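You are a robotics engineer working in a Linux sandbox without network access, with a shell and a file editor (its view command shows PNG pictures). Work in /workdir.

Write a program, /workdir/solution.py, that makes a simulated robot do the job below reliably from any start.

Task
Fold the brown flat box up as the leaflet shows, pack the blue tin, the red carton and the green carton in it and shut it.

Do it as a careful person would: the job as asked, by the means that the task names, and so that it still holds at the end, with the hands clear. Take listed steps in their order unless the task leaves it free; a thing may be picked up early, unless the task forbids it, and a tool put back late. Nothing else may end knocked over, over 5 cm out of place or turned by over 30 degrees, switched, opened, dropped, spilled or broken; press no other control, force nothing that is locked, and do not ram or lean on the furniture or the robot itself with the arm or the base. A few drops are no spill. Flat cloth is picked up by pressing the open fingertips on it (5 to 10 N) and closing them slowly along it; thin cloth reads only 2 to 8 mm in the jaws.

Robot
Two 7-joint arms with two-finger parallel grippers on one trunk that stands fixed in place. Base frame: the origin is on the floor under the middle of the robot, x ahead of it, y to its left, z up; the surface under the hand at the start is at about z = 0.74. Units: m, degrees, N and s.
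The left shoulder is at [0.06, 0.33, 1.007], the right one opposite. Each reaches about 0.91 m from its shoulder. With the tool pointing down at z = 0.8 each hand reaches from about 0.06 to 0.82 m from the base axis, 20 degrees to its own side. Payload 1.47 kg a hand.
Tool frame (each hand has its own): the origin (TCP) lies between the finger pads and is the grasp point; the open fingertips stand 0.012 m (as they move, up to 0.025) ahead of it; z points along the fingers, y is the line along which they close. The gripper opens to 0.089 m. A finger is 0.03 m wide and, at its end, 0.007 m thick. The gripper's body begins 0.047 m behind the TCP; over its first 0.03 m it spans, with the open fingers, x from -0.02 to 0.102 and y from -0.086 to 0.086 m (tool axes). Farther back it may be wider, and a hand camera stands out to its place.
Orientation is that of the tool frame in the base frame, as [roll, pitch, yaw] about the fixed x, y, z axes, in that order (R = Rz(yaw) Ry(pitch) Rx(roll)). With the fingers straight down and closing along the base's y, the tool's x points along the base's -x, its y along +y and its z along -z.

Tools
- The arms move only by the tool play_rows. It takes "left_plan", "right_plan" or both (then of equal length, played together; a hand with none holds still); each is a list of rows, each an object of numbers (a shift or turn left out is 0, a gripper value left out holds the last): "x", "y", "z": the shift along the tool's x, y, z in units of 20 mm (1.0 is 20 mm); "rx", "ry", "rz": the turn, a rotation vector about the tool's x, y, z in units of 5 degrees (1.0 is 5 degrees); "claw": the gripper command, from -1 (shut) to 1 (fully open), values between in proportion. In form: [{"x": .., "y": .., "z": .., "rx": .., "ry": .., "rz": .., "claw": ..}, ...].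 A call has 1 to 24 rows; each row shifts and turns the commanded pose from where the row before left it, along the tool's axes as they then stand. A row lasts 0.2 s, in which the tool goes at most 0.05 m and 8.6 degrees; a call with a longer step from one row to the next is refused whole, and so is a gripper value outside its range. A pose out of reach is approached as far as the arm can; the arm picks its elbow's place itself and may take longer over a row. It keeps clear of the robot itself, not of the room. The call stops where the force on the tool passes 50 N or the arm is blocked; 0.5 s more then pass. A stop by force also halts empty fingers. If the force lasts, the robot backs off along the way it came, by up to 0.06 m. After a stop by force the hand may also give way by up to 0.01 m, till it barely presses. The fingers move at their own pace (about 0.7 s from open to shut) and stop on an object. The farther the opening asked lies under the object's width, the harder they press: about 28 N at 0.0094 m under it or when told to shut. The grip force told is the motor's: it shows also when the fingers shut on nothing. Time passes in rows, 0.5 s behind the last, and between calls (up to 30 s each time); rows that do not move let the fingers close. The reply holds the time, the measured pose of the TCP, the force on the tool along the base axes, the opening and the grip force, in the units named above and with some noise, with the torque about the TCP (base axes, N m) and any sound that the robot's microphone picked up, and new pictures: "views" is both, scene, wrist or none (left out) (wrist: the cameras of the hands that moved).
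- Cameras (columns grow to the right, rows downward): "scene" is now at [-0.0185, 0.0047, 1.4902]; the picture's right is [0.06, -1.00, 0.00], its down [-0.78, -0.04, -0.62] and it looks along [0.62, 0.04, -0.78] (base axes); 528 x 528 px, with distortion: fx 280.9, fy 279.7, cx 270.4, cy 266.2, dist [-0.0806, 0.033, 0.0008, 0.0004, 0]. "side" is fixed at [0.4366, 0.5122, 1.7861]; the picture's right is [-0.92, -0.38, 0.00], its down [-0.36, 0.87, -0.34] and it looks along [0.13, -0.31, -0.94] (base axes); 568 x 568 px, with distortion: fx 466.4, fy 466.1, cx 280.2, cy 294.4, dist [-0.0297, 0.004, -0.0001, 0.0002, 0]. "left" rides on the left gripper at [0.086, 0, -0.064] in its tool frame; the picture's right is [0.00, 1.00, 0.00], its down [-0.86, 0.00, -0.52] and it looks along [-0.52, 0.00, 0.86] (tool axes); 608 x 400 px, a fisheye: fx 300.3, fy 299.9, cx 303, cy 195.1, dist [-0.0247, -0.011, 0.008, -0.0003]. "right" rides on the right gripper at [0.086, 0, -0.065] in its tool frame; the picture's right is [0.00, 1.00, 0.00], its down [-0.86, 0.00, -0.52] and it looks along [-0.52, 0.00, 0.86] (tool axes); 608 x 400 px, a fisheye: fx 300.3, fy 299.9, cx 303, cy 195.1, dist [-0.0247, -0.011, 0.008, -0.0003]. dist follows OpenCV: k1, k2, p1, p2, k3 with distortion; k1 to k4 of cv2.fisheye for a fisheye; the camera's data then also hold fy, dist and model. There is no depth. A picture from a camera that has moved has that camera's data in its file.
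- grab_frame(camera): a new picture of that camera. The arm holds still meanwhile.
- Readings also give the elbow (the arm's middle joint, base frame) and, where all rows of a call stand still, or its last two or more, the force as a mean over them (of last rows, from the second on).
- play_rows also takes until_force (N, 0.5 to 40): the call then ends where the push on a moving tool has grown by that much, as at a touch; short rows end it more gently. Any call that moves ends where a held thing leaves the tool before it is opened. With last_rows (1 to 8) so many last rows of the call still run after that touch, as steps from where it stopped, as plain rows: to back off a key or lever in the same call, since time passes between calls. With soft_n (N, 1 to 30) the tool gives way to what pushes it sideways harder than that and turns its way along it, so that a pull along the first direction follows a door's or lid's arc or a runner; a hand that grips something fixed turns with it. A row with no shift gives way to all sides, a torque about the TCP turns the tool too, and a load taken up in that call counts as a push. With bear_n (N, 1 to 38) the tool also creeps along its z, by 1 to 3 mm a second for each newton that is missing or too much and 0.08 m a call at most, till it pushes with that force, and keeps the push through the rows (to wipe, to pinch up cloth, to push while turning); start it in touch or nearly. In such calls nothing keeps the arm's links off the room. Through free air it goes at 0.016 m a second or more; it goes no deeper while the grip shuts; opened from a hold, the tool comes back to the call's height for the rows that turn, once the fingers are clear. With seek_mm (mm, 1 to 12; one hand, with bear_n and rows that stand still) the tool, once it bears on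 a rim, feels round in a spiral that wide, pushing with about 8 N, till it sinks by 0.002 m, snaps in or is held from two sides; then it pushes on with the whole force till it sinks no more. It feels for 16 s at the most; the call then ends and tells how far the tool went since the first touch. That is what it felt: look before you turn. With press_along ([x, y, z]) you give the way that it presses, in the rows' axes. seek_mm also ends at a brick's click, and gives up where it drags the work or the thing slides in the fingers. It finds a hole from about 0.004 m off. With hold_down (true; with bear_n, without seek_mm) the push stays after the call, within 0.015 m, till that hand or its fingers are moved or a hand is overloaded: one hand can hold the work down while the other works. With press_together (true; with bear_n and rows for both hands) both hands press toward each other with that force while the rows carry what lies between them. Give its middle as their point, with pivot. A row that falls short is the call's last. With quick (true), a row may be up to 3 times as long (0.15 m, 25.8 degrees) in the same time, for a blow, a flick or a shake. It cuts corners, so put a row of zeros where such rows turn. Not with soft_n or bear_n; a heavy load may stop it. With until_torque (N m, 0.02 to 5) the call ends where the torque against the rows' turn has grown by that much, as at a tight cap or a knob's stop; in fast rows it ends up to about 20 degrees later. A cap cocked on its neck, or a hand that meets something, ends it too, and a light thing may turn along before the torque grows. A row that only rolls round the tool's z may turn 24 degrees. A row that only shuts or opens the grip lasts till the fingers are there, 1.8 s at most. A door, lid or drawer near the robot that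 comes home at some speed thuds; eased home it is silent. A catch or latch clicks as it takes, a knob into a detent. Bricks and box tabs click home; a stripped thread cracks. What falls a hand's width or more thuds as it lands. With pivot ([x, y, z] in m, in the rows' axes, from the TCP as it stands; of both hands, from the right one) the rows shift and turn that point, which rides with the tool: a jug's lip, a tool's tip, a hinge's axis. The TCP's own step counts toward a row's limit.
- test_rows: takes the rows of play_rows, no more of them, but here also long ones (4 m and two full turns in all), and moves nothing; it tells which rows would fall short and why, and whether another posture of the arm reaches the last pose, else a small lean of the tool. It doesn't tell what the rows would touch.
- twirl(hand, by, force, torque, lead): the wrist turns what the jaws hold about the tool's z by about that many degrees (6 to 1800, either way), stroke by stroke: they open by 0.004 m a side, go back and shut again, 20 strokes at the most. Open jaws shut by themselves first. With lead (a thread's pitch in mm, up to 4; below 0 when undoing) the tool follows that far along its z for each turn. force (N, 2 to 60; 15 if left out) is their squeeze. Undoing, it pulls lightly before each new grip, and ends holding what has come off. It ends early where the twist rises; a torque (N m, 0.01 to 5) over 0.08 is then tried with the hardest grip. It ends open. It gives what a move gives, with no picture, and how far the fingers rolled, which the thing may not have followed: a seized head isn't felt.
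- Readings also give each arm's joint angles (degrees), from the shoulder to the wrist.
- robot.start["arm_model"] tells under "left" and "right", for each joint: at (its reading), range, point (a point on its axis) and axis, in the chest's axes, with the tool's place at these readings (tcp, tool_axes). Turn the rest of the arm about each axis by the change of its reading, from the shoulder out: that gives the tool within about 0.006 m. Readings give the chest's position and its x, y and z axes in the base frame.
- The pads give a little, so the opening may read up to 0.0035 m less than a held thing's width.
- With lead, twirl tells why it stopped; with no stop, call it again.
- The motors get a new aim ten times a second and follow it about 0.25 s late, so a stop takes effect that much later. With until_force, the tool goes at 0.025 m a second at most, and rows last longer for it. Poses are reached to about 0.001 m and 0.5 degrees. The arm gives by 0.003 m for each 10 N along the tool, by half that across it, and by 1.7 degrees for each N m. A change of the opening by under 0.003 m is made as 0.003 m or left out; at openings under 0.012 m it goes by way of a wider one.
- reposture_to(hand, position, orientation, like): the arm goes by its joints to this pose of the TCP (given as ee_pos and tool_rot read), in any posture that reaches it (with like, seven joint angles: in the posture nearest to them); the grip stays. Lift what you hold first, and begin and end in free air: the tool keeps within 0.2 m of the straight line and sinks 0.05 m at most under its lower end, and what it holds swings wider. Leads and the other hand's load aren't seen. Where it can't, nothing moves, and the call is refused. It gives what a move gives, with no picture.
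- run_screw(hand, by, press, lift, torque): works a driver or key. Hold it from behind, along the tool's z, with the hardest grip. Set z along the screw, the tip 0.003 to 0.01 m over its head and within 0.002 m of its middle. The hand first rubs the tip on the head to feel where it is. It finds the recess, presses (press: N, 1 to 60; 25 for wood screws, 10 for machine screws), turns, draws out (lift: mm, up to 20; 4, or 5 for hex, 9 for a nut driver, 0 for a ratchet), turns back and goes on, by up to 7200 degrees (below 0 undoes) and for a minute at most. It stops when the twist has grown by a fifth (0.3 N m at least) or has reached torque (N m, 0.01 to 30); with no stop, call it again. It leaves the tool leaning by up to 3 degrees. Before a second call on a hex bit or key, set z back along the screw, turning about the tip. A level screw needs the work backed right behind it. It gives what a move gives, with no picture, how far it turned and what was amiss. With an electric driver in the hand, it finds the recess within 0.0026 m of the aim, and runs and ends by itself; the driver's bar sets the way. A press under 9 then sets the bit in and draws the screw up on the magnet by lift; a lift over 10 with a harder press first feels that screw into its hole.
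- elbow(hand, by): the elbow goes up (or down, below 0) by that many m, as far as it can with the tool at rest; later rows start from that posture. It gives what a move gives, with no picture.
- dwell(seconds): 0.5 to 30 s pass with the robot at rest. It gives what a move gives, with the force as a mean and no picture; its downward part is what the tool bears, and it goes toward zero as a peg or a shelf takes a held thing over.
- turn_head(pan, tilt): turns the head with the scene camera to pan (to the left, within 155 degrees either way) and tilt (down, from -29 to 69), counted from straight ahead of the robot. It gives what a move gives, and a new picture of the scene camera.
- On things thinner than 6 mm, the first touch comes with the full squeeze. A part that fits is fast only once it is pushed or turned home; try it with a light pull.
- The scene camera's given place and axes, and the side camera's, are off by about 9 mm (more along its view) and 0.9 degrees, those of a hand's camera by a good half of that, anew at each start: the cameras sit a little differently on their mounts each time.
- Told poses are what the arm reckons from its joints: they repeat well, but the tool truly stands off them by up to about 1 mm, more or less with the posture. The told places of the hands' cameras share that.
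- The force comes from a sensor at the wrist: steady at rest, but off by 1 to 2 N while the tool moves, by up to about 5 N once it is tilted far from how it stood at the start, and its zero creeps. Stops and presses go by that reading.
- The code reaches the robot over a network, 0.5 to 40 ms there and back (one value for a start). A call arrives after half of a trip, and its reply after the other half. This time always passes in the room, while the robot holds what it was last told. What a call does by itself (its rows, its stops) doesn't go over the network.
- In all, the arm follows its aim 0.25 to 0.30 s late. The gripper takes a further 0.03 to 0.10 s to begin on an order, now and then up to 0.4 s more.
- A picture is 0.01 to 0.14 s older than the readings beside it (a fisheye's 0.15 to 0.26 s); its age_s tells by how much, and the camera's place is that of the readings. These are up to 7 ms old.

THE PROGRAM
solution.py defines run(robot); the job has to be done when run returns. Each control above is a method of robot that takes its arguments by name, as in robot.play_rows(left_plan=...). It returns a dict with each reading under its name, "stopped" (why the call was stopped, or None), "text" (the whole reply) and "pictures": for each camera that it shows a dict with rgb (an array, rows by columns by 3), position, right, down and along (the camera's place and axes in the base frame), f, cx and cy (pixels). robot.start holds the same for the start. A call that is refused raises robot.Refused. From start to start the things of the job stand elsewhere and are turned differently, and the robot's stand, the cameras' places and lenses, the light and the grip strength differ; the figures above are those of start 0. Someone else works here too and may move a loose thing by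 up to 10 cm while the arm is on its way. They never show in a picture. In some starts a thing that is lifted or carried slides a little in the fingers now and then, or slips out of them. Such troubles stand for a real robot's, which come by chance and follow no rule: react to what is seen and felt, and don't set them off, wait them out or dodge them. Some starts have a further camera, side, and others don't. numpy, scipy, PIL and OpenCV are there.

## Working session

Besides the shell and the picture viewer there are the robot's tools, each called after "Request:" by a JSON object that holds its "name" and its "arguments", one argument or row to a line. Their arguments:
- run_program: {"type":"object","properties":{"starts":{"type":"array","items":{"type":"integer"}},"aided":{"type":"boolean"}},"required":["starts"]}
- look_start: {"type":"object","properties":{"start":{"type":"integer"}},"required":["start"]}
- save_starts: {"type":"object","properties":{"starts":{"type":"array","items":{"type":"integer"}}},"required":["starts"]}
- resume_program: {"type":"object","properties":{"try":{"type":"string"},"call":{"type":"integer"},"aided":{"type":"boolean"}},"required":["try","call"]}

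Start 0 reads:
time: 0.0
left_ee_pos: [0.4426, 0.2991, 1.0138]
left_tool_rot: [180.0, 0.0, -179.9]
left_contact_force: [0.0, 0.0, 0.0]
left_torque: [0.0, 0.0, 0.0]
left_grip_width: 0.0888
left_gripper_force: 0.1
left_joint angles: [72.9, -35.8, -54.4, 125.9, -29.1, 78.5, -149.4]
left_elbow: [0.057, 0.483, 1.2619]
right_ee_pos: [0.4672, -0.16, 0.9928]
right_tool_rot: [180.0, 0.0, -179.8]
right_contact_force: [0.0, 0.0, 0.0]
right_torque: [0.0, 0.0, 0.0]
right_grip_width: 0.0888
right_gripper_force: 0.1
right_joint angles: [103.1, -24.2, -70.8, 118.6, -24.1, 71.5, -138.1]
right_elbow: [0.1319, -0.42, 1.2809]
chest position: [0.0001, 0.0001, 1.0071]
chest axes: [[1.0, 0.0004, 0.0], [-0.0004, 1.0, 0.0], [0.0, 0.0, 1.0]]
head pan, tilt: [3.2, 51.4]
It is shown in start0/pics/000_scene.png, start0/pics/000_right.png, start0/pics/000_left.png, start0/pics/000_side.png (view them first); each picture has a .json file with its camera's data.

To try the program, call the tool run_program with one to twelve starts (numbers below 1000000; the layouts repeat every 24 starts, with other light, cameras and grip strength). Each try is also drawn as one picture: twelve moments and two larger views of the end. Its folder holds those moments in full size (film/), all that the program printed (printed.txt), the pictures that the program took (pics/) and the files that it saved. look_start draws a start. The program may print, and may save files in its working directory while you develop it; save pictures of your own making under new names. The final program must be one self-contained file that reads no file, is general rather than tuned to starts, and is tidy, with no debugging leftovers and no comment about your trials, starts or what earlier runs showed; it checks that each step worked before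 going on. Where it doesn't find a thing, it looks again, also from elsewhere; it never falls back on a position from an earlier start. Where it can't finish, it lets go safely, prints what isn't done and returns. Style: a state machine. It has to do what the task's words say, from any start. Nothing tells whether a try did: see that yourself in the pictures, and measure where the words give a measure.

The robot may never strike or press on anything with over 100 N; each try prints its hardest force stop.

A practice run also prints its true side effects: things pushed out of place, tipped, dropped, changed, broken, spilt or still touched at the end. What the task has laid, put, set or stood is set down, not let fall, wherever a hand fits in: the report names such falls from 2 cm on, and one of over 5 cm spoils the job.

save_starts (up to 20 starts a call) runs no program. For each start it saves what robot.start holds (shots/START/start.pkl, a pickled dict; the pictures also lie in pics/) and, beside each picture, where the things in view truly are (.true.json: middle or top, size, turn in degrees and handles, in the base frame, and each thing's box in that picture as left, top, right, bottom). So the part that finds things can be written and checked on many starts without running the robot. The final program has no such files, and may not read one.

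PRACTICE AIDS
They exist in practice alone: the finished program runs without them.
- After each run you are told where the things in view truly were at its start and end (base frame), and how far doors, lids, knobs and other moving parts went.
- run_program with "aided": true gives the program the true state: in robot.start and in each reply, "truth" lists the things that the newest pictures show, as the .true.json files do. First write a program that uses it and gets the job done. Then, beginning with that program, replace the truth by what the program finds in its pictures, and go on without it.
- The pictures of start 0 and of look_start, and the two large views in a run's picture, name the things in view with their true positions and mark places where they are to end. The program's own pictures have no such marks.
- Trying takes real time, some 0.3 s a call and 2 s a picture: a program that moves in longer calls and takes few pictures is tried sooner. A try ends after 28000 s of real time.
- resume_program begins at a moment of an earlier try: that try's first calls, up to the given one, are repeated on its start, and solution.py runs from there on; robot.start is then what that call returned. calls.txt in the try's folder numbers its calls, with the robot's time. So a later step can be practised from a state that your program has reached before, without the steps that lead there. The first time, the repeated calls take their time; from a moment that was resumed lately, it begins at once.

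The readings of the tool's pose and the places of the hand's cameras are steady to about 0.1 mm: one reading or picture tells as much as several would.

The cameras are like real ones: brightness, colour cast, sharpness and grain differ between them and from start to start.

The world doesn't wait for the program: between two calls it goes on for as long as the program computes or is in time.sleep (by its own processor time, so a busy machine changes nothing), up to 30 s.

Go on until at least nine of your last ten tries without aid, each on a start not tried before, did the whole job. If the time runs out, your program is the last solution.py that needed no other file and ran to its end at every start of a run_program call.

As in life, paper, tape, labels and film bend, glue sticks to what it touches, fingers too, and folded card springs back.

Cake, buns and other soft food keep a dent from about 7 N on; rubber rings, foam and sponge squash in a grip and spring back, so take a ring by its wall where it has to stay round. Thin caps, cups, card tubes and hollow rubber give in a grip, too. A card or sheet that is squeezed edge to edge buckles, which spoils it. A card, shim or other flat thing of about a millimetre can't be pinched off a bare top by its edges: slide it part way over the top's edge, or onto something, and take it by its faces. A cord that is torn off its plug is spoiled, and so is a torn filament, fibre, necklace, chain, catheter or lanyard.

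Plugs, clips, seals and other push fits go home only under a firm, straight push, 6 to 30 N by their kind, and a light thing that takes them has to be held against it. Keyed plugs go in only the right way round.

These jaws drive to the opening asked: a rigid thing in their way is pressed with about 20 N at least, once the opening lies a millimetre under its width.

```bash
cd /workdir; ls -laR . | head -50; cat start0/pics/*.json; nproc; free -g; python3 -V; python3 -c "import cv2, scipy, numpy; print(cv2.__version__, scipy.__version__, numpy.__version__)"; pip list 2>/dev/null
```

```text
.:
total 16
drwxr-xr-x  4 agent agent 4096 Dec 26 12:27 .
drwxr-xr-x 22 root  root  4096 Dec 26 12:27 ..
drwxr-xr-x  2 agent agent 4096 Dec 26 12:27 pics
drwxr-xr-x  3 agent agent 4096 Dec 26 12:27 start0

./pics:
total 8
drwxr-xr-x 2 agent agent 4096 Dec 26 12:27 .
drwxr-xr-x 4 agent agent 4096 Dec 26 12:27 ..

./start0:
total 12
drwxr-xr-x 3 agent agent 4096 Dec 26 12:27 .
drwxr-xr-x 4 agent agent 4096 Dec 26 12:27 ..
drwxr-xr-x 2 agent agent 4096 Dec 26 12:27 pics

./start0/pics:
total 1700
drwxr-xr-x 2 agent agent   4096 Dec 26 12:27 .
drwxr-xr-x 3 agent agent   4096 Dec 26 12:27 ..
-rw-r--r-- 1 agent agent    266 Jan  1  1970 000_left.json
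-rw-r--r-- 1 agent agent 333667 Jan  1  1970 000_left.png
-rw-r--r-- 1 agent agent    272 Jan  1  1970 000_right.json
-rw-r--r-- 1 agent agent 393254 Jan  1  1970 000_right.png
-rw-r--r-- 1 agent agent    274 Jan  1  1970 000_scene.json
-rw-r--r-- 1 agent agent 446505 Jan  1  1970 000_scene.png
-rw-r--r-- 1 agent agent    276 Jan  1  1970 000_side.json
-rw-r--r-- 1 agent agent 529332 Jan  1  1970 000_side.png
{"position": [0.3568, 0.299, 1.0777], "right": [-0.0006, 1.0, 0.0003], "down": [0.856, 0.0004, 0.517], "along": [0.517, 0.0006, -0.856], "f": 300.3, "cx": 303.0, "cy": 195.1, "fy": 299.9, "dist": [-0.0247, -0.011, 0.008, -0.0003], "model": "fisheye", "age_s": 0.203}{"position": [0.3807, -0.1601, 1.0576], "right": [-0.0025, 1.0, 0.0003], "down": [0.8562, 0.0021, 0.5166], "along": [0.5166, 0.0015, -0.8562], "f": 300.3, "cx": 303.0, "cy": 195.1, "fy": 299.9, "dist": [-0.0247, -0.011, 0.008, -0.0003], "model": "fisheye", "age_s": 0.208}{"position": [-0.0185, 0.0047, 1.4902], "right": [0.0568, -0.9984, 0.0], "down": [-0.7802, -0.0444, -0.624], "along": [0.623, 0.0355, -0.7814], "f": 280.9, "cx": 270.4, "cy": 266.2, "fy": 279.7, "dist": [-0.0806, 0.033, 0.0008, 0.0004, 0], "model": "radial", "age_s": 0.022}{"position": [0.4366, 0.5122, 1.7861], "right": [-0.9233, -0.384, 0.0], "down": [-0.3612, 0.8684, -0.3398], "along": [0.1305, -0.3137, -0.9405], "f": 466.4, "cx": 280.2, "cy": 294.4, "fy": 466.1, "dist": [-0.0297, 0.004, -0.0001, 0.0002, 0], "model": "radial", "age_s": 0.062}2
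               total        used        free      shared  buff/cache   available
Mem:               3           0           3           0           0           3
Swap:              0           0           0
Python 3.13.15
4.12.0 1.16.1 2.3.5
```

View /workdir/start0/pics/000_scene.png

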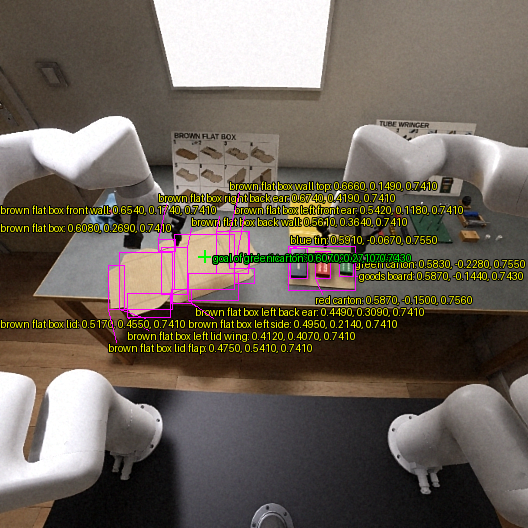

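View /workdir/start0/pics/000_side.png

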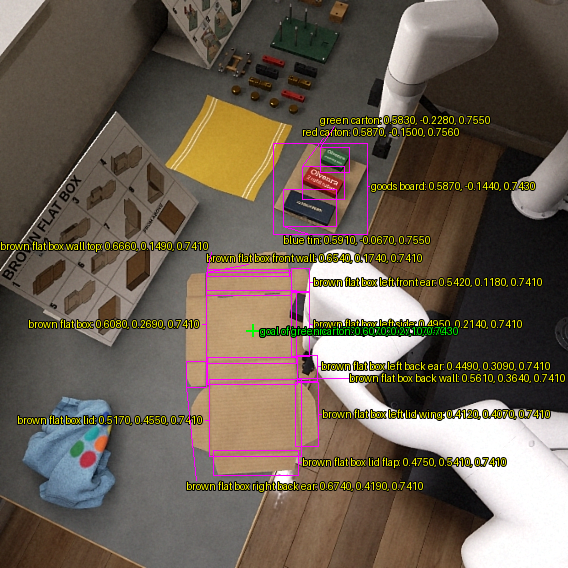

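View /workdir/start0/pics/000_left.png

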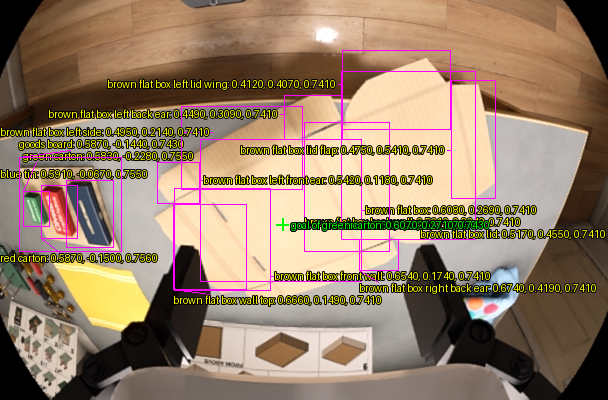

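View /workdir/start0/pics/000_right.png

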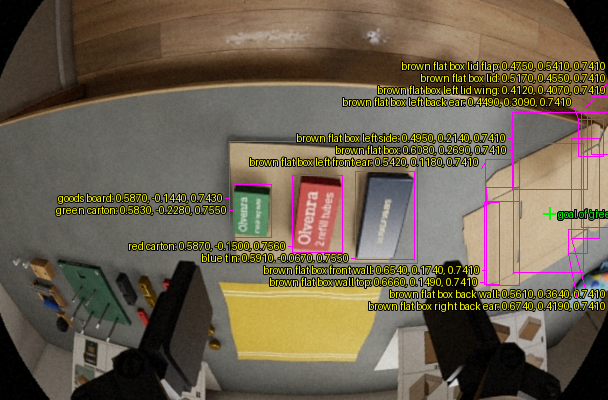

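Request:
{"name": "save_starts", "arguments": {
  "starts": [0,1,2,3,4,5,6,7,8,9,10,11,12,13,14,15,16,17,18,19]
}}

```text
shots/0: start.pkl, pics/000_scene.true.json, pics/000_right.true.json, pics/000_left.true.json, pics/000_side.true.json
shots/1: start.pkl, pics/000_scene.true.json, pics/000_right.true.json, pics/000_left.true.json, pics/000_side.true.json
shots/2: start.pkl, pics/000_scene.true.json, pics/000_right.true.json, pics/000_left.true.json, pics/000_side.true.json
shots/3: start.pkl, pics/000_scene.true.json, pics/000_right.true.json, pics/000_left.true.json, pics/000_side.true.json
shots/4: start.pkl, pics/000_scene.true.json, pics/000_right.true.json, pics/000_left.true.json, pics/000_side.true.json
shots/5: start.pkl, pics/000_scene.true.json, pics/000_right.true.json, pics/000_left.true.json, pics/000_side.true.json
shots/6: start.pkl, pics/000_scene.true.json, pics/000_right.true.json, pics/000_left.true.json, pics/000_side.true.json
shots/7: start.pkl, pics/000_scene.true.json, pics/000_right.true.json, pics/000_left.true.json, pics/000_side.true.json
shots/8: start.pkl, pics/000_scene.true.json, pics/000_right.true.json, pics/000_left.true.json, pics/000_side.true.json
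shots/9: start.pkl, pics/000_scene.true.json, pics/000_right.true.json, pics/000_left.true.json, pics/000_side.true.json
shots/10: start.pkl, pics/000_scene.true.json, pics/000_right.true.json, pics/000_left.true.json, pics/000_side.true.json
shots/11: start.pkl, pics/000_scene.true.json, pics/000_right.true.json, pics/000_left.true.json, pics/000_side.true.json
shots/12: start.pkl, pics/000_scene.true.json, pics/000_right.true.json, pics/000_left.true.json, pics/000_side.true.json
shots/13: start.pkl, pics/000_scene.true.json, pics/000_right.true.json, pics/000_left.true.json, pics/000_side.true.json
shots/14: start.pkl, pics/000_scene.true.json, pics/000_right.true.json, pics/000_left.true.json, pics/000_side.true.json
shots/15: start.pkl, pics/000_scene.true.json, pics/000_right.true.json, pics/000_left.true.json, pics/000_side.true.json
shots/16: start.pkl, pics/000_scene.true.json, pics/000_right.true.json, pics/000_left.true.json, pics/000_side.true.json
shots/17: start.pkl, pics/000_scene.true.json, pics/000_right.true.json, pics/000_left.true.json, pics/000_side.true.json
shots/18: start.pkl, pics/000_scene.true.json, pics/000_right.true.json, pics/000_left.true.json, pics/000_side.true.json
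shots/19: start.pkl, pics/000_scene.true.json, pics/000_right.true.json, pics/000_left.true.json, pics/000_side.true.json
```

Request:
{"name": "save_starts", "arguments": {
  "starts": [20,21,22,23]
}}

```text
shots/20: start.pkl, pics/000_scene.true.json, pics/000_right.true.json, pics/000_left.true.json, pics/000_side.true.json
shots/21: start.pkl, pics/000_scene.true.json, pics/000_right.true.json, pics/000_left.true.json, pics/000_side.true.json
shots/22: start.pkl, pics/000_scene.true.json, pics/000_right.true.json, pics/000_left.true.json, pics/000_side.true.json
shots/23: start.pkl, pics/000_scene.true.json, pics/000_right.true.json, pics/000_left.true.json, pics/000_side.true.json
```

```bash
cd /workdir; ls shots/0 shots/0/pics; cat shots/0/pics/000_side.true.json; echo; python3 -c "
import pickle
s=pickle.load(open('shots/0/start.pkl','rb'))
for k,v in s.items():
    if k=='pictures':
        for c,p in v.items():
            print(c,{a:(b.shape if a=='rgb' else b) for a,b in p.items()})
    else: print(k,repr(v))
"
```

```text
shots/0:
pics
start.pkl

shots/0/pics:
000_left.json
000_left.png
000_left.true.json
000_right.json
000_right.png
000_right.true.json
000_scene.json
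000_scene.png
000_scene.true.json
000_side.json
000_side.png
000_side.true.json
{"time_s": 0.0, "things": [{"name": "brown flat box", "centre": [0.608, 0.269, 0.741], "size": [0.203, 0.163, 0.003], "yaw": 26.0, "tilt": 0, "foot_top_z": [0.74, 0.743], "box": [206, 290, 296, 363]}, {"name": "blue tin", "centre": [0.591, -0.067, 0.755], "size": [0.124, 0.056, 0.019], "yaw": 179.0, "tilt": 0, "foot_top_z": [0.746, 0.765], "box": [283, 189, 336, 226]}, {"name": "brown flat box inside", "top": [0.607, 0.271, 0.743], "size": [0.176, 0.126], "yaw": 26.0}, {"name": "red carton", "centre": [0.587, -0.15, 0.756], "size": [0.096, 0.046, 0.02], "yaw": 174.0, "tilt": 0, "foot_top_z": [0.746, 0.766], "box": [302, 166, 344, 199]}, {"name": "green carton", "centre": [0.583, -0.228, 0.755], "size": [0.062, 0.042, 0.018], "yaw": 174.0, "tilt": 0, "foot_top_z": [0.746, 0.764], "box": [320, 147, 349, 172]}, {"name": "brown flat box left back ear", "centre": [0.449, 0.309, 0.741], "handles": [[0.448, 0.332, 0.741]], "moves": "turns", "axis": [0.9, 0.44, 0.0], "pivot": [0.46, 0.284, 0.741], "now": 0.0, "shut_open": [90.0, 0.0], "box": [297, 355, 317, 381]}, {"name": "goods board", "centre": [0.587, -0.144, 0.743], "size": [0.17, 0.22, 0.006], "yaw": 177.0, "tilt": 0, "foot_top_z": [0.74, 0.746], "box": [273, 143, 367, 234]}, {"name": "brown flat box left side", "centre": [0.495, 0.214, 0.741], "moves": "turns", "axis": [-0.44, 0.9, 0.0], "pivot": [0.516, 0.225, 0.741], "now": 0.0, "shut_open": [90.0, 0.0], "box": [291, 291, 309, 356]}, {"name": "brown flat box left lid wing", "centre": [0.412, 0.407, 0.741], "handles": [[0.395, 0.411, 0.741]], "moves": "turns", "axis": [-0.44, 0.9, 0.0], "pivot": [0.43, 0.412, 0.741], "now": 0.0, "shut_open": [90.0, 0.0], "box": [295, 382, 318, 446]}, {"name":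 "brown flat box back wall", "centre": [0.561, 0.364, 0.741], "moves": "turns", "axis": [0.9, 0.44, 0.0], "pivot": [0.572, 0.343, 0.741], "now": -0.0, "shut_open": [90.0, 0.0], "box": [207, 357, 297, 384]}, {"name": "brown flat box lid", "centre": [0.517, 0.455, 0.741], "moves": "turns", "axis": [0.9, 0.44, 0.0], "pivot": [0.551, 0.386, 0.741], "now": -0.0, "shut_open": [90.0, 0.0], "box": [209, 379, 301, 456]}, {"name": "brown flat box left front ear", "centre": [0.542, 0.118, 0.741], "handles": [[0.56, 0.101, 0.741]], "moves": "turns", "axis": [-0.9, -0.44, 0.0], "pivot": [0.528, 0.144, 0.741], "now": -0.0, "shut_open": [90.0, 0.0], "box": [291, 268, 309, 292]}, {"name": "brown flat box lid flap", "centre": [0.475, 0.541, 0.741], "handles": [[0.47, 0.552, 0.741]], "moves": "turns", "axis": [0.9, 0.44, 0.0], "pivot": [0.484, 0.523, 0.741], "now": 0.0, "shut_open": [90.0, 0.0], "box": [213, 450, 298, 475]}, {"name": "brown flat box front wall", "centre": [0.654, 0.174, 0.741], "moves": "turns", "axis": [-0.9, -0.44, 0.0], "pivot": [0.643, 0.196, 0.741], "now": -0.0, "shut_open": [90.0, 0.0], "box": [206, 272, 291, 295]}, {"name": "brown flat box right back ear", "centre": [0.674, 0.419, 0.741], "handles": [[0.662, 0.435, 0.741]], "moves": "turns", "axis": [0.9, 0.44, 0.0], "pivot": [0.687, 0.395, 0.741], "now": 0.0, "shut_open": [90.0, 0.0], "box": [186, 361, 206, 387]}, {"name": "brown flat box wall top", "centre": [0.666, 0.149, 0.741], "moves": "turns", "axis": [-0.9, -0.44, 0.0], "pivot": [0.664, 0.153, 0.741], "now": -0.0, "shut_open": [90.0, 0.0], "box": [207, 269, 289, 276]}]}
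stopped None
text 'time: 0.0\nleft_ee_pos: [0.4426, 0.2991, 1.0138]\nleft_tool_rot: [180.0, 0.0, -179.9]\nleft_contact_force: [0.0, 0.0, 0.0]\nleft_torque: [0.0, 0.0, 0.0]\nleft_grip_width: 0.0888\nleft_gripper_force: 0.1\nleft_joint angles: [72.9, -35.8, -54.4, 125.9, -29.1, 78.5, -149.4]\nleft_elbow: [0.057, 0.483, 1.2619]\nright_ee_pos: [0.4672, -0.16, 0.9928]\nright_tool_rot: [180.0, 0.0, -179.8]\nright_contact_force: [0.0, 0.0, 0.0]\nright_torque: [0.0, 0.0, 0.0]\nright_grip_width: 0.0888\nright_gripper_force: 0.1\nright_joint angles: [103.1, -24.2, -70.8, 118.6, -24.1, 71.5, -138.1]\nright_elbow: [0.1319, -0.42, 1.2809]\nchest position: [0.0001, 0.0001, 1.0071]\nchest axes: [[1.0, 0.0004, 0.0], [-0.0004, 1.0, 0.0], [0.0, 0.0, 1.0]]\nhead pan, tilt: [3.2, 51.4]'
time 0.0
left_ee_pos [0.4426, 0.2991, 1.0138]
left_tool_rot [180.0, 0.0, -179.9]
left_contact_force [0.0, 0.0, 0.0]
left_torque [0.0, 0.0, 0.0]
left_grip_width 0.0888
left_gripper_force 0.1
left_joint angles [72.9, -35.8, -54.4, 125.9, -29.1, 78.5, -149.4]
left_elbow [0.057, 0.483, 1.2619]
right_ee_pos [0.4672, -0.16, 0.9928]
right_tool_rot [180.0, 0.0, -179.8]
right_contact_force [0.0, 0.0, 0.0]
right_torque [0.0, 0.0, 0.0]
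right_grip_width 0.0888
right_gripper_force 0.1
right_joint angles [103.1, -24.2, -70.8, 118.6, -24.1, 71.5, -138.1]
right_elbow [0.1319, -0.42, 1.2809]
chest position [0.0001, 0.0001, 1.0071]
chest axes [[1.0, 0.0004, 0.0], [-0.0004, 1.0, 0.0], [0.0, 0.0, 1.0]]
head pan, tilt [3.2, 51.4]
scene {'position': array([-0.0185,  0.0047,  1.4902]), 'right': array([ 0.0568, -0.9984,  0.    ]), 'down': array([-0.7802, -0.0444, -0.624 ]), 'along': array([ 0.623 ,  0.0355, -0.7814]), 'f': 280.9, 'cx': 270.4, 'cy': 266.2, 'fy': 279.7, 'dist': array([-0.0806,  0.033 ,  0.0008,  0.0004,  0.    ]), 'model': 'radial', 'age_s': 0.022, 'rgb': (528, 528, 3)}
right {'position': array([ 0.3807, -0.1601,  1.0576]), 'right': array([-2.5e-03,  1.0e+00,  3.0e-04]), 'down': array([0.8562, 0.0021, 0.5166]), 'along': array([ 0.5166,  0.0015, -0.8562]), 'f': 300.3, 'cx': 303.0, 'cy': 195.1, 'fy': 299.9, 'dist': array([-0.0247, -0.011 ,  0.008 , -0.0003]), 'model': 'fisheye', 'age_s': 0.208, 'rgb': (400, 608, 3)}
left {'position': array([0.3568, 0.299 , 1.0777]), 'right': array([-6.e-04,  1.e+00,  3.e-04]), 'down': array([8.56e-01, 4.00e-04, 5.17e-01]), 'along': array([ 5.17e-01,  6.00e-04, -8.56e-01]), 'f': 300.3, 'cx': 303.0, 'cy': 195.1, 'fy': 299.9, 'dist': array([-0.0247, -0.011 ,  0.008 , -0.0003]), 'model': 'fisheye', 'age_s': 0.203, 'rgb': (400, 608, 3)}
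side {'position': array([0.4366, 0.5122, 1.7861]), 'right': array([-0.9233, -0.384 ,  0.    ]), 'down': array([-0.3612,  0.8684, -0.3398]), 'along': array([ 0.1305, -0.3137, -0.9405]), 'f': 466.4, 'cx': 280.2, 'cy': 294.4, 'fy': 466.1, 'dist': array([-0.0297,  0.004 , -0.0001,  0.0002,  0.    ]), 'model': 'radial', 'age_s': 0.062, 'rgb': (568, 568, 3)}
arm_model {'left': {'at': [72.85, -35.82, -54.44, 125.87, -29.09, 78.47, -149.37], 'range': [[-175.0, 175.0], [-116.0, 118.0], [-175.0, 175.0], [-3.0, 181.0], [-175.0, 175.0], [-95.0, 178.0], [-175.0, 175.0]], 'point': [[0.06, 0.33, 0.0], [0.06, 0.33, 0.0], [0.0094, 0.4939, 0.2376], [0.0575, 0.4828, 0.2554], [0.3773, 0.3376, 0.2536], [0.3773, 0.3376, 0.2536], [0.4428, 0.2989, 0.1566]], 'axis': [[0.0, 0.0, -1.0], [0.9556, 0.2948, 0.0], [0.1726, -0.5593, -0.8108], [0.3613, 0.8017, -0.4761], [-0.8436, 0.4985, 0.1993], [0.5088, 0.8609, 0.0004], [-0.0007, -0.0001, 1.0]], 'slides': [False, False, False, False, False, False, False], 'tcp': [0.4429, 0.299, 0.0068], 'tool_axes': [[-1.0, -0.0008, -0.0007], [-0.0008, 1.0, 0.0001], [0.0007, 0.0001, -1.0]]}, 'right': {'at': [103.11, -24.17, -70.82, 118.55, -24.08, 71.48, -138.09], 'range': [[-175.0, 175.0], [-116.0, 118.0], [-175.0, 175.0], [-3.0, 181.0], [-175.0, 175.0], [-95.0, 178.0], [-175.0, 175.0]], 'point': [[0.06, -0.33, 0.0], [0.06, -0.33, 0.0], [0.0872, -0.4469, 0.2673], [0.1319, -0.4203, 0.2744], [0.4109, -0.2111, 0.2326], [0.4109, -0.2111, 0.2326], [0.4673, -0.1602, 0.1356]], 'axis': [[0.0, 0.0, 1.0], [-0.9739, -0.2268, 0.0], [0.0929, -0.3988, 0.9123], [-0.5154, 0.7647, 0.3868], [0.7039, 0.6352, -0.3179], [-0.67, 0.7424, -0.0001], [-0.0002, -0.0002, -1.0]], 'slides': [False, False, False, False, False, False, False], 'tcp': [0.4673, -0.1603, -0.0142], 'tool_axes': [[-1.0, -0.0028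, 0.0002], [-0.0028, 1.0, -0.0002], [-0.0002, -0.0002, -1.0]]}}
```

```bash
cd /workdir; mkdir -p v; cat > mont.py <<'E'
import sys, cv2, numpy as np
def mont(ims, cols, scale=1.0):
    ims=[cv2.resize(i,None,fx=scale,fy=scale,interpolation=cv2.INTER_CUBIC if scale>1 else cv2.INTER_AREA) for i in ims]
    h=max(i.shape[0] for i in ims); w=max(i.shape[1] for i in ims)
    rows=(len(ims)+cols-1)//cols
    o=np.zeros((rows*h,cols*w,3),np.uint8)
    for k,i in enumerate(ims):
        o[k//cols*h:k//cols*h+i.shape[0],k%cols*w:k%cols*w+i.shape[1]]=i
    return o
if __name__=='__main__':
    out=sys.argv[1]; cols=int(sys.argv[2]); sc=float(sys.argv[3])
    ims=[]
    for f in sys.argv[4:]:
        i=cv2.imread(f); cv2.putText(i,f[-30:],(3,14),0,0.45,(0,255,255),1); ims.append(i)
    cv2.imwrite(out,mont(ims,cols,sc))
E
python3 mont.py v/a.png 3 1 shots/{0,1,2,3,4,5,6,7,8}/pics/000_side.png
python3 mont.py v/b.png 3 1 shots/{0,1,2,3,4,5,6,7,8}/pics/000_scene.png
python3 -c "
import cv2
i=cv2.imread('shots/0/pics/000_side.png')
cv2.imwrite('v/c.png',cv2.resize(i[100:500,0:400],None,fx=3.5,fy=3.5,interpolation=cv2.INTER_CUBIC))
"
python3 - <<'E'
import json,glob,pickle
for s in range(24):
    T={}
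    for f in glob.glob(f'shots/{s}/pics/*.true.json'):
        for t in json.load(open(f))['things']: T[t['name']]=t
    st=pickle.load(open(f'shots/{s}/start.pkl','rb'))
    print(s, list(st['pictures']), st['left_ee_pos'], st['right_ee_pos'])
    for n,t in T.items():
        if 'size' in t: print('   ',n,t.get('centre',t.get('top')),t['size'],t['yaw'])
E
```

```text
0 ['scene', 'right', 'left', 'side'] [0.4426, 0.2991, 1.0138] [0.4672, -0.16, 0.9928]
    brown flat box [0.608, 0.269, 0.741] [0.203, 0.163, 0.003] 26.0
    blue tin [0.591, -0.067, 0.755] [0.124, 0.056, 0.019] 179.0
    brown flat box inside [0.607, 0.271, 0.743] [0.176, 0.126] 26.0
    red carton [0.587, -0.15, 0.756] [0.096, 0.046, 0.02] 174.0
    green carton [0.583, -0.228, 0.755] [0.062, 0.042, 0.018] 174.0
    goods board [0.587, -0.144, 0.743] [0.17, 0.22, 0.006] 177.0
1 ['scene', 'right', 'left', 'side'] [0.4236, 0.2495, 1.026] [0.435, -0.1584, 1.0519]
    brown flat box [0.471, 0.168, 0.741] [0.203, 0.163, 0.003] -6.0
    blue tin [0.307, -0.16, 0.755] [0.124, 0.056, 0.019] -69.0
    brown flat box inside [0.471, 0.17, 0.743] [0.176, 0.126] -6.0
    red carton [0.387, -0.133, 0.756] [0.096, 0.046, 0.02] -74.0
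    green carton [0.461, -0.108, 0.755] [0.062, 0.042, 0.018] -74.0
    goods board [0.381, -0.135, 0.743] [0.17, 0.22, 0.006] -71.0
2 ['scene', 'right', 'left', 'side'] [0.4634, 0.2662, 1.0104] [0.4422, -0.1361, 1.0357]
    brown flat box [0.583, 0.199, 0.741] [0.203, 0.163, 0.003] 29.0
    blue tin [0.584, -0.07, 0.755] [0.124, 0.056, 0.019] -163.0
    brown flat box inside [0.582, 0.201, 0.743] [0.176, 0.126] 29.0
    red carton [0.605, -0.151, 0.756] [0.096, 0.046, 0.02] -168.0
    green carton [0.625, -0.227, 0.755] [0.062, 0.042, 0.018] -168.0
    goods board [0.604, -0.146, 0.743] [0.17, 0.22, 0.006] -165.0
3 ['scene', 'right', 'left', 'side'] [0.3793, 0.097, 1.081] [0.3793, -0.2645, 1.0805]
    brown flat box [0.454, 0.13, 0.741] [0.203, 0.163, 0.003] 4.0
    blue tin [0.425, -0.289, 0.755] [0.124, 0.056, 0.019] -11.0
    brown flat box inside [0.454, 0.132, 0.743] [0.176, 0.126] 4.0
    red carton [0.444, -0.207, 0.756] [0.096, 0.046, 0.02] -16.0
    green carton [0.462, -0.131, 0.755] [0.062, 0.042, 0.018] -16.0
    goods board [0.443, -0.213, 0.743] [0.17, 0.22, 0.006] -13.0
    thumb nut [0.595, -0.392, 0.748] [0.025, 0.025, 0.017] 90.0
4 ['scene', 'right', 'left', 'side'] [0.4462, 0.1232, 1.059] [0.4189, -0.1967, 1.0648]
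    brown flat box [0.396, 0.151, 0.741] [0.203, 0.163, 0.003] 17.0
    blue tin [0.239, -0.181, 0.755] [0.124, 0.056, 0.019] -89.0
    brown flat box inside [0.395, 0.153, 0.743] [0.176, 0.126] 17.0
    red carton [0.323, -0.182, 0.756] [0.096, 0.046, 0.02] -94.0
    green carton [0.401, -0.183, 0.755] [0.062, 0.042, 0.018] -94.0
    goods board [0.317, -0.182, 0.743] [0.17, 0.22, 0.006] -91.0
    box leaflet [0.709, 0.263, 0.873] [0.42, 0.193, 0.265] -71.0
5 ['scene', 'right', 'left', 'side'] [0.384, 0.0752, 1.0821] [0.42, -0.263, 1.0558]
    brown flat box [0.475, 0.05, 0.741] [0.203, 0.163, 0.003] 38.0
    blue tin [0.453, -0.34, 0.755] [0.124, 0.056, 0.019] -4.0
    brown flat box inside [0.474, 0.052, 0.743] [0.176, 0.126] 38.0
    red carton [0.462, -0.257, 0.756] [0.096, 0.046, 0.02] -9.0
    green carton [0.47, -0.179, 0.755] [0.062, 0.042, 0.018] -9.0
    goods board [0.461, -0.263, 0.743] [0.17, 0.22, 0.006] -6.0
    thumb nut [0.595, -0.442, 0.748] [0.025, 0.025, 0.017] 90.0
6 ['scene', 'right', 'left', 'side'] [0.4319, 0.1679, 1.0688] [0.4298, -0.1713, 1.0394]
    brown flat box [0.378, 0.166, 0.741] [0.203, 0.163, 0.003] -34.0
    blue tin [0.255, -0.134, 0.755] [0.124, 0.056, 0.019] -89.0
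    brown flat box inside [0.379, 0.168, 0.743] [0.176, 0.126] -34.0
    red carton [0.339, -0.135, 0.756] [0.096, 0.046, 0.02] -94.0
    green carton [0.417, -0.135, 0.755] [0.062, 0.042, 0.018] -94.0
    goods board [0.333, -0.135, 0.743] [0.17, 0.22, 0.006] -91.0
    thumb nut [0.495, -0.392, 0.748] [0.025, 0.025, 0.017] 90.0
7 ['scene', 'right', 'left', 'side'] [0.3979, 0.2358, 1.0654] [0.3758, -0.1098, 1.0638]
    brown flat box [0.39, 0.242, 0.741] [0.203, 0.163, 0.003] 17.0
    blue tin [0.308, -0.095, 0.755] [0.124, 0.056, 0.019] -87.0
    brown flat box inside [0.389, 0.243, 0.743] [0.176, 0.126] 17.0
    red carton [0.392, -0.094, 0.756] [0.096, 0.046, 0.02] -92.0
    green carton [0.47, -0.092, 0.755] [0.062, 0.042, 0.018] -92.0
    goods board [0.386, -0.094, 0.743] [0.17, 0.22, 0.006] -89.0
8 ['scene', 'right', 'left', 'side'] [0.4419, 0.137, 1.0191] [0.4763, -0.2733, 0.9774]
    brown flat box [0.407, 0.108, 0.741] [0.203, 0.163, 0.003] 3.0
    blue tin [0.306, -0.224, 0.755] [0.124, 0.056, 0.019] -98.0
    brown flat box inside [0.407, 0.11, 0.743] [0.176, 0.126] 3.0
    red carton [0.389, -0.238, 0.756] [0.096, 0.046, 0.02] -103.0
    green carton [0.466, -0.251, 0.755] [0.062, 0.042, 0.018] -103.0
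    goods board [0.383, -0.237, 0.743] [0.17, 0.22, 0.006] -100.0
    thumb nut [0.545, -0.492, 0.748] [0.025, 0.025, 0.017] 90.0
9 ['scene', 'right', 'left', 'side'] [0.425, 0.1835, 1.0477] [0.4172, -0.2, 1.041]
    brown flat box [0.358, 0.163, 0.741] [0.203, 0.163, 0.003] -20.0
    blue tin [0.256, -0.159, 0.755] [0.124, 0.056, 0.019] -106.0
    brown flat box inside [0.358, 0.165, 0.743] [0.176, 0.126] -20.0
    red carton [0.336, -0.185, 0.756] [0.096, 0.046, 0.02] -111.0
    green carton [0.411, -0.209, 0.755] [0.062, 0.042, 0.018] -111.0
    goods board [0.331, -0.183, 0.743] [0.17, 0.22, 0.006] -108.0
10 ['scene', 'right', 'left', 'side'] [0.4224, 0.1893, 1.0416] [0.4405, -0.1424, 1.0083]
    brown flat box [0.42, 0.204, 0.741] [0.203, 0.163, 0.003] -5.0
    blue tin [0.419, -0.053, 0.755] [0.124, 0.056, 0.019] -178.0
    brown flat box inside [0.42, 0.205, 0.743] [0.176, 0.126] -5.0
    red carton [0.419, -0.137, 0.756] [0.096, 0.046, 0.02] 177.0
    green carton [0.419, -0.215, 0.755] [0.062, 0.042, 0.018] 177.0
    goods board [0.419, -0.131, 0.743] [0.17, 0.22, 0.006] 180.0
    thumb nut [0.545, -0.342, 0.748] [0.025, 0.025, 0.017] 90.0
11 ['scene', 'right', 'left', 'side'] [0.3736, 0.1169, 1.079] [0.4111, -0.2128, 1.0314]
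    brown flat box [0.47, 0.171, 0.741] [0.203, 0.163, 0.003] 34.0
    blue tin [0.407, -0.118, 0.755] [0.124, 0.056, 0.019] 180.0
    brown flat box inside [0.469, 0.173, 0.743] [0.176, 0.126] 34.0
    red carton [0.404, -0.202, 0.756] [0.096, 0.046, 0.02] 175.0
    green carton [0.401, -0.28, 0.755] [0.062, 0.042, 0.018] 175.0
    goods board [0.404, -0.196, 0.743] [0.17, 0.22, 0.006] 178.0
    thumb nut [0.595, -0.442, 0.748] [0.025, 0.025, 0.017] 90.0
12 ['scene', 'right', 'left', 'side'] [0.4351, 0.1575, 1.0297] [0.4233, -0.188, 1.029]
    brown flat box [0.351, 0.159, 0.741] [0.203, 0.163, 0.003] -5.0
    blue tin [0.26, -0.167, 0.755] [0.124, 0.056, 0.019] -73.0
    brown flat box inside [0.351, 0.16, 0.743] [0.176, 0.126] -5.0
    red carton [0.341, -0.145, 0.756] [0.096, 0.046, 0.02] -78.0
    green carton [0.416, -0.125, 0.755] [0.062, 0.042, 0.018] -78.0
    goods board [0.335, -0.147, 0.743] [0.17, 0.22, 0.006] -75.0
    thumb nut [0.495, -0.392, 0.748] [0.025, 0.025, 0.017] 90.0
13 ['scene', 'right', 'left', 'side'] [0.3901, 0.2485, 1.0462] [0.454, -0.0897, 1.0234]
    brown flat box [0.542, 0.232, 0.741] [0.203, 0.163, 0.003] 10.0
    blue tin [0.514, -0.085, 0.755] [0.124, 0.056, 0.019] 96.0
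    brown flat box inside [0.542, 0.234, 0.743] [0.176, 0.126] 10.0
    red carton [0.431, -0.091, 0.756] [0.096, 0.046, 0.02] 91.0
    green carton [0.353, -0.096, 0.755] [0.062, 0.042, 0.018] 91.0
    goods board [0.437, -0.09, 0.743] [0.17, 0.22, 0.006] 94.0
14 ['scene', 'right', 'left', 'side'] [0.5086, 0.1753, 0.9766] [0.4117, -0.2105, 1.0515]
    brown flat box [0.398, 0.168, 0.741] [0.203, 0.163, 0.003] 14.0
    blue tin [0.252, -0.161, 0.755] [0.124, 0.056, 0.019] -98.0
    brown flat box inside [0.398, 0.169, 0.743] [0.176, 0.126] 14.0
    red carton [0.335, -0.175, 0.756] [0.096, 0.046, 0.02] -103.0
    green carton [0.412, -0.189, 0.755] [0.062, 0.042, 0.018] -103.0
    box leaflet [0.707, 0.157, 0.873] [0.42, 0.193, 0.265] -106.0
    goods board [0.329, -0.174, 0.743] [0.17, 0.22, 0.006] -100.0
15 ['scene', 'right', 'left', 'side'] [0.4508, 0.106, 0.9766] [0.4655, -0.3498, 1.0602]
    brown flat box [0.404, 0.093, 0.741] [0.203, 0.163, 0.003] 4.0
    blue tin [0.358, -0.326, 0.755] [0.124, 0.056, 0.019] -1.0
    brown flat box inside [0.403, 0.094, 0.743] [0.176, 0.126] 4.0
    red carton [0.362, -0.242, 0.756] [0.096, 0.046, 0.02] -6.0
    green carton [0.366, -0.164, 0.755] [0.062, 0.042, 0.018] -6.0
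16 ['scene', 'right', 'left', 'side'] [0.415, 0.204, 1.0351] [0.4453, -0.1263, 1.018]
    brown flat box [0.449, 0.211, 0.741] [0.203, 0.163, 0.003] 0.0
    blue tin [0.43, -0.228, 0.755] [0.124, 0.056, 0.019] -11.0
    brown flat box inside [0.449, 0.213, 0.743] [0.176, 0.126] 0.0
    red carton [0.449, -0.146, 0.756] [0.096, 0.046, 0.02] -16.0
    green carton [0.467, -0.07, 0.755] [0.062, 0.042, 0.018] -16.0
    goods board [0.448, -0.152, 0.743] [0.17, 0.22, 0.006] -13.0
17 ['scene', 'right', 'left', 'side'] [0.4126, 0.2089, 1.0644] [0.4288, -0.1747, 1.0706]
    brown flat box [0.425, 0.197, 0.741] [0.203, 0.163, 0.003] 0.0
    blue tin [0.257, -0.141, 0.755] [0.124, 0.056, 0.019] -79.0
    brown flat box inside [0.425, 0.199, 0.743] [0.176, 0.126] 0.0
    red carton [0.34, -0.128, 0.756] [0.096, 0.046, 0.02] -84.0
    green carton [0.417, -0.115, 0.755] [0.062, 0.042, 0.018] -84.0
    goods board [0.334, -0.128, 0.743] [0.17, 0.22, 0.006] -81.0
    box leaflet [0.691, 0.187, 0.873] [0.42, 0.193, 0.265] -99.0
18 ['scene', 'right', 'left', 'side'] [0.4236, 0.1862, 1.0533] [0.4209, -0.1931, 1.0253]
    brown flat box [0.457, 0.169, 0.741] [0.203, 0.163, 0.003] -37.0
    blue tin [0.372, -0.126, 0.755] [0.124, 0.056, 0.019] -91.0
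    brown flat box inside [0.458, 0.17, 0.743] [0.176, 0.126] -37.0
    red carton [0.456, -0.131, 0.756] [0.096, 0.046, 0.02] -96.0
    green carton [0.534, -0.136, 0.755] [0.062, 0.042, 0.018] -96.0
    goods board [0.45, -0.131, 0.743] [0.17, 0.22, 0.006] -93.0
19 ['scene', 'right', 'left', 'side'] [0.4064, 0.2217, 1.0686] [0.4413, -0.1399, 0.9889]
    brown flat box [0.44, 0.173, 0.741] [0.203, 0.163, 0.003] 33.0
    blue tin [0.312, -0.099, 0.755] [0.124, 0.056, 0.019] -100.0
    brown flat box inside [0.439, 0.174, 0.743] [0.176, 0.126] 33.0
    red carton [0.394, -0.117, 0.756] [0.096, 0.046, 0.02] -105.0
    green carton [0.47, -0.133, 0.755] [0.062, 0.042, 0.018] -105.0
    goods board [0.388, -0.115, 0.743] [0.17, 0.22, 0.006] -102.0
    thumb nut [0.603, -0.342, 0.748] [0.025, 0.025, 0.017] 90.0
20 ['scene', 'right', 'left', 'side'] [0.422, 0.1887, 1.0201] [0.4225, -0.1891, 1.0049]
    brown flat box [0.476, 0.165, 0.741] [0.203, 0.163, 0.003] 16.0
    blue tin [0.349, -0.168, 0.755] [0.124, 0.056, 0.019] -86.0
    brown flat box inside [0.476, 0.167, 0.743] [0.176, 0.126] 16.0
    red carton [0.433, -0.165, 0.756] [0.096, 0.046, 0.02] -91.0
    green carton [0.511, -0.162, 0.755] [0.062, 0.042, 0.018] -91.0
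    goods board [0.427, -0.165, 0.743] [0.17, 0.22, 0.006] -88.0
21 ['scene', 'right', 'left', 'side'] [0.4371, 0.1519, 1.0513] [0.4813, -0.2316, 1.011]
    brown flat box [0.442, 0.202, 0.741] [0.203, 0.163, 0.003] -20.0
    blue tin [0.3, -0.191, 0.755] [0.124, 0.056, 0.019] -84.0
    brown flat box inside [0.442, 0.204, 0.743] [0.176, 0.126] -20.0
    red carton [0.383, -0.185, 0.756] [0.096, 0.046, 0.02] -89.0
    green carton [0.461, -0.18, 0.755] [0.062, 0.042, 0.018] -89.0
    goods board [0.377, -0.185, 0.743] [0.17, 0.22, 0.006] -86.0
    thumb nut [0.603, -0.392, 0.748] [0.025, 0.025, 0.017] 90.0
22 ['scene', 'right', 'left', 'side'] [0.4786, 0.1729, 0.9822] [0.4258, -0.1816, 1.0514]
    brown flat box [0.435, 0.167, 0.741] [0.203, 0.163, 0.003] -16.0
    blue tin [0.459, -0.171, 0.755] [0.124, 0.056, 0.019] 100.0
    brown flat box inside [0.435, 0.169, 0.743] [0.176, 0.126] -16.0
    red carton [0.376, -0.183, 0.756] [0.096, 0.046, 0.02] 95.0
    green carton [0.299, -0.194, 0.755] [0.062, 0.042, 0.018] 95.0
    goods board [0.382, -0.182, 0.743] [0.17, 0.22, 0.006] 98.0
23 ['scene', 'right', 'left', 'side'] [0.4383, 0.1487, 1.0282] [0.4388, -0.2368, 1.0169]
    brown flat box [0.379, 0.11, 0.741] [0.203, 0.163, 0.003] -16.0
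    blue tin [0.366, -0.283, 0.755] [0.124, 0.056, 0.019] -5.0
    brown flat box inside [0.379, 0.111, 0.743] [0.176, 0.126] -16.0
    red carton [0.376, -0.2, 0.756] [0.096, 0.046, 0.02] -10.0
    green carton [0.386, -0.122, 0.755] [0.062, 0.042, 0.018] -10.0
    goods board [0.376, -0.206, 0.743] [0.17, 0.22, 0.006] -7.0
```

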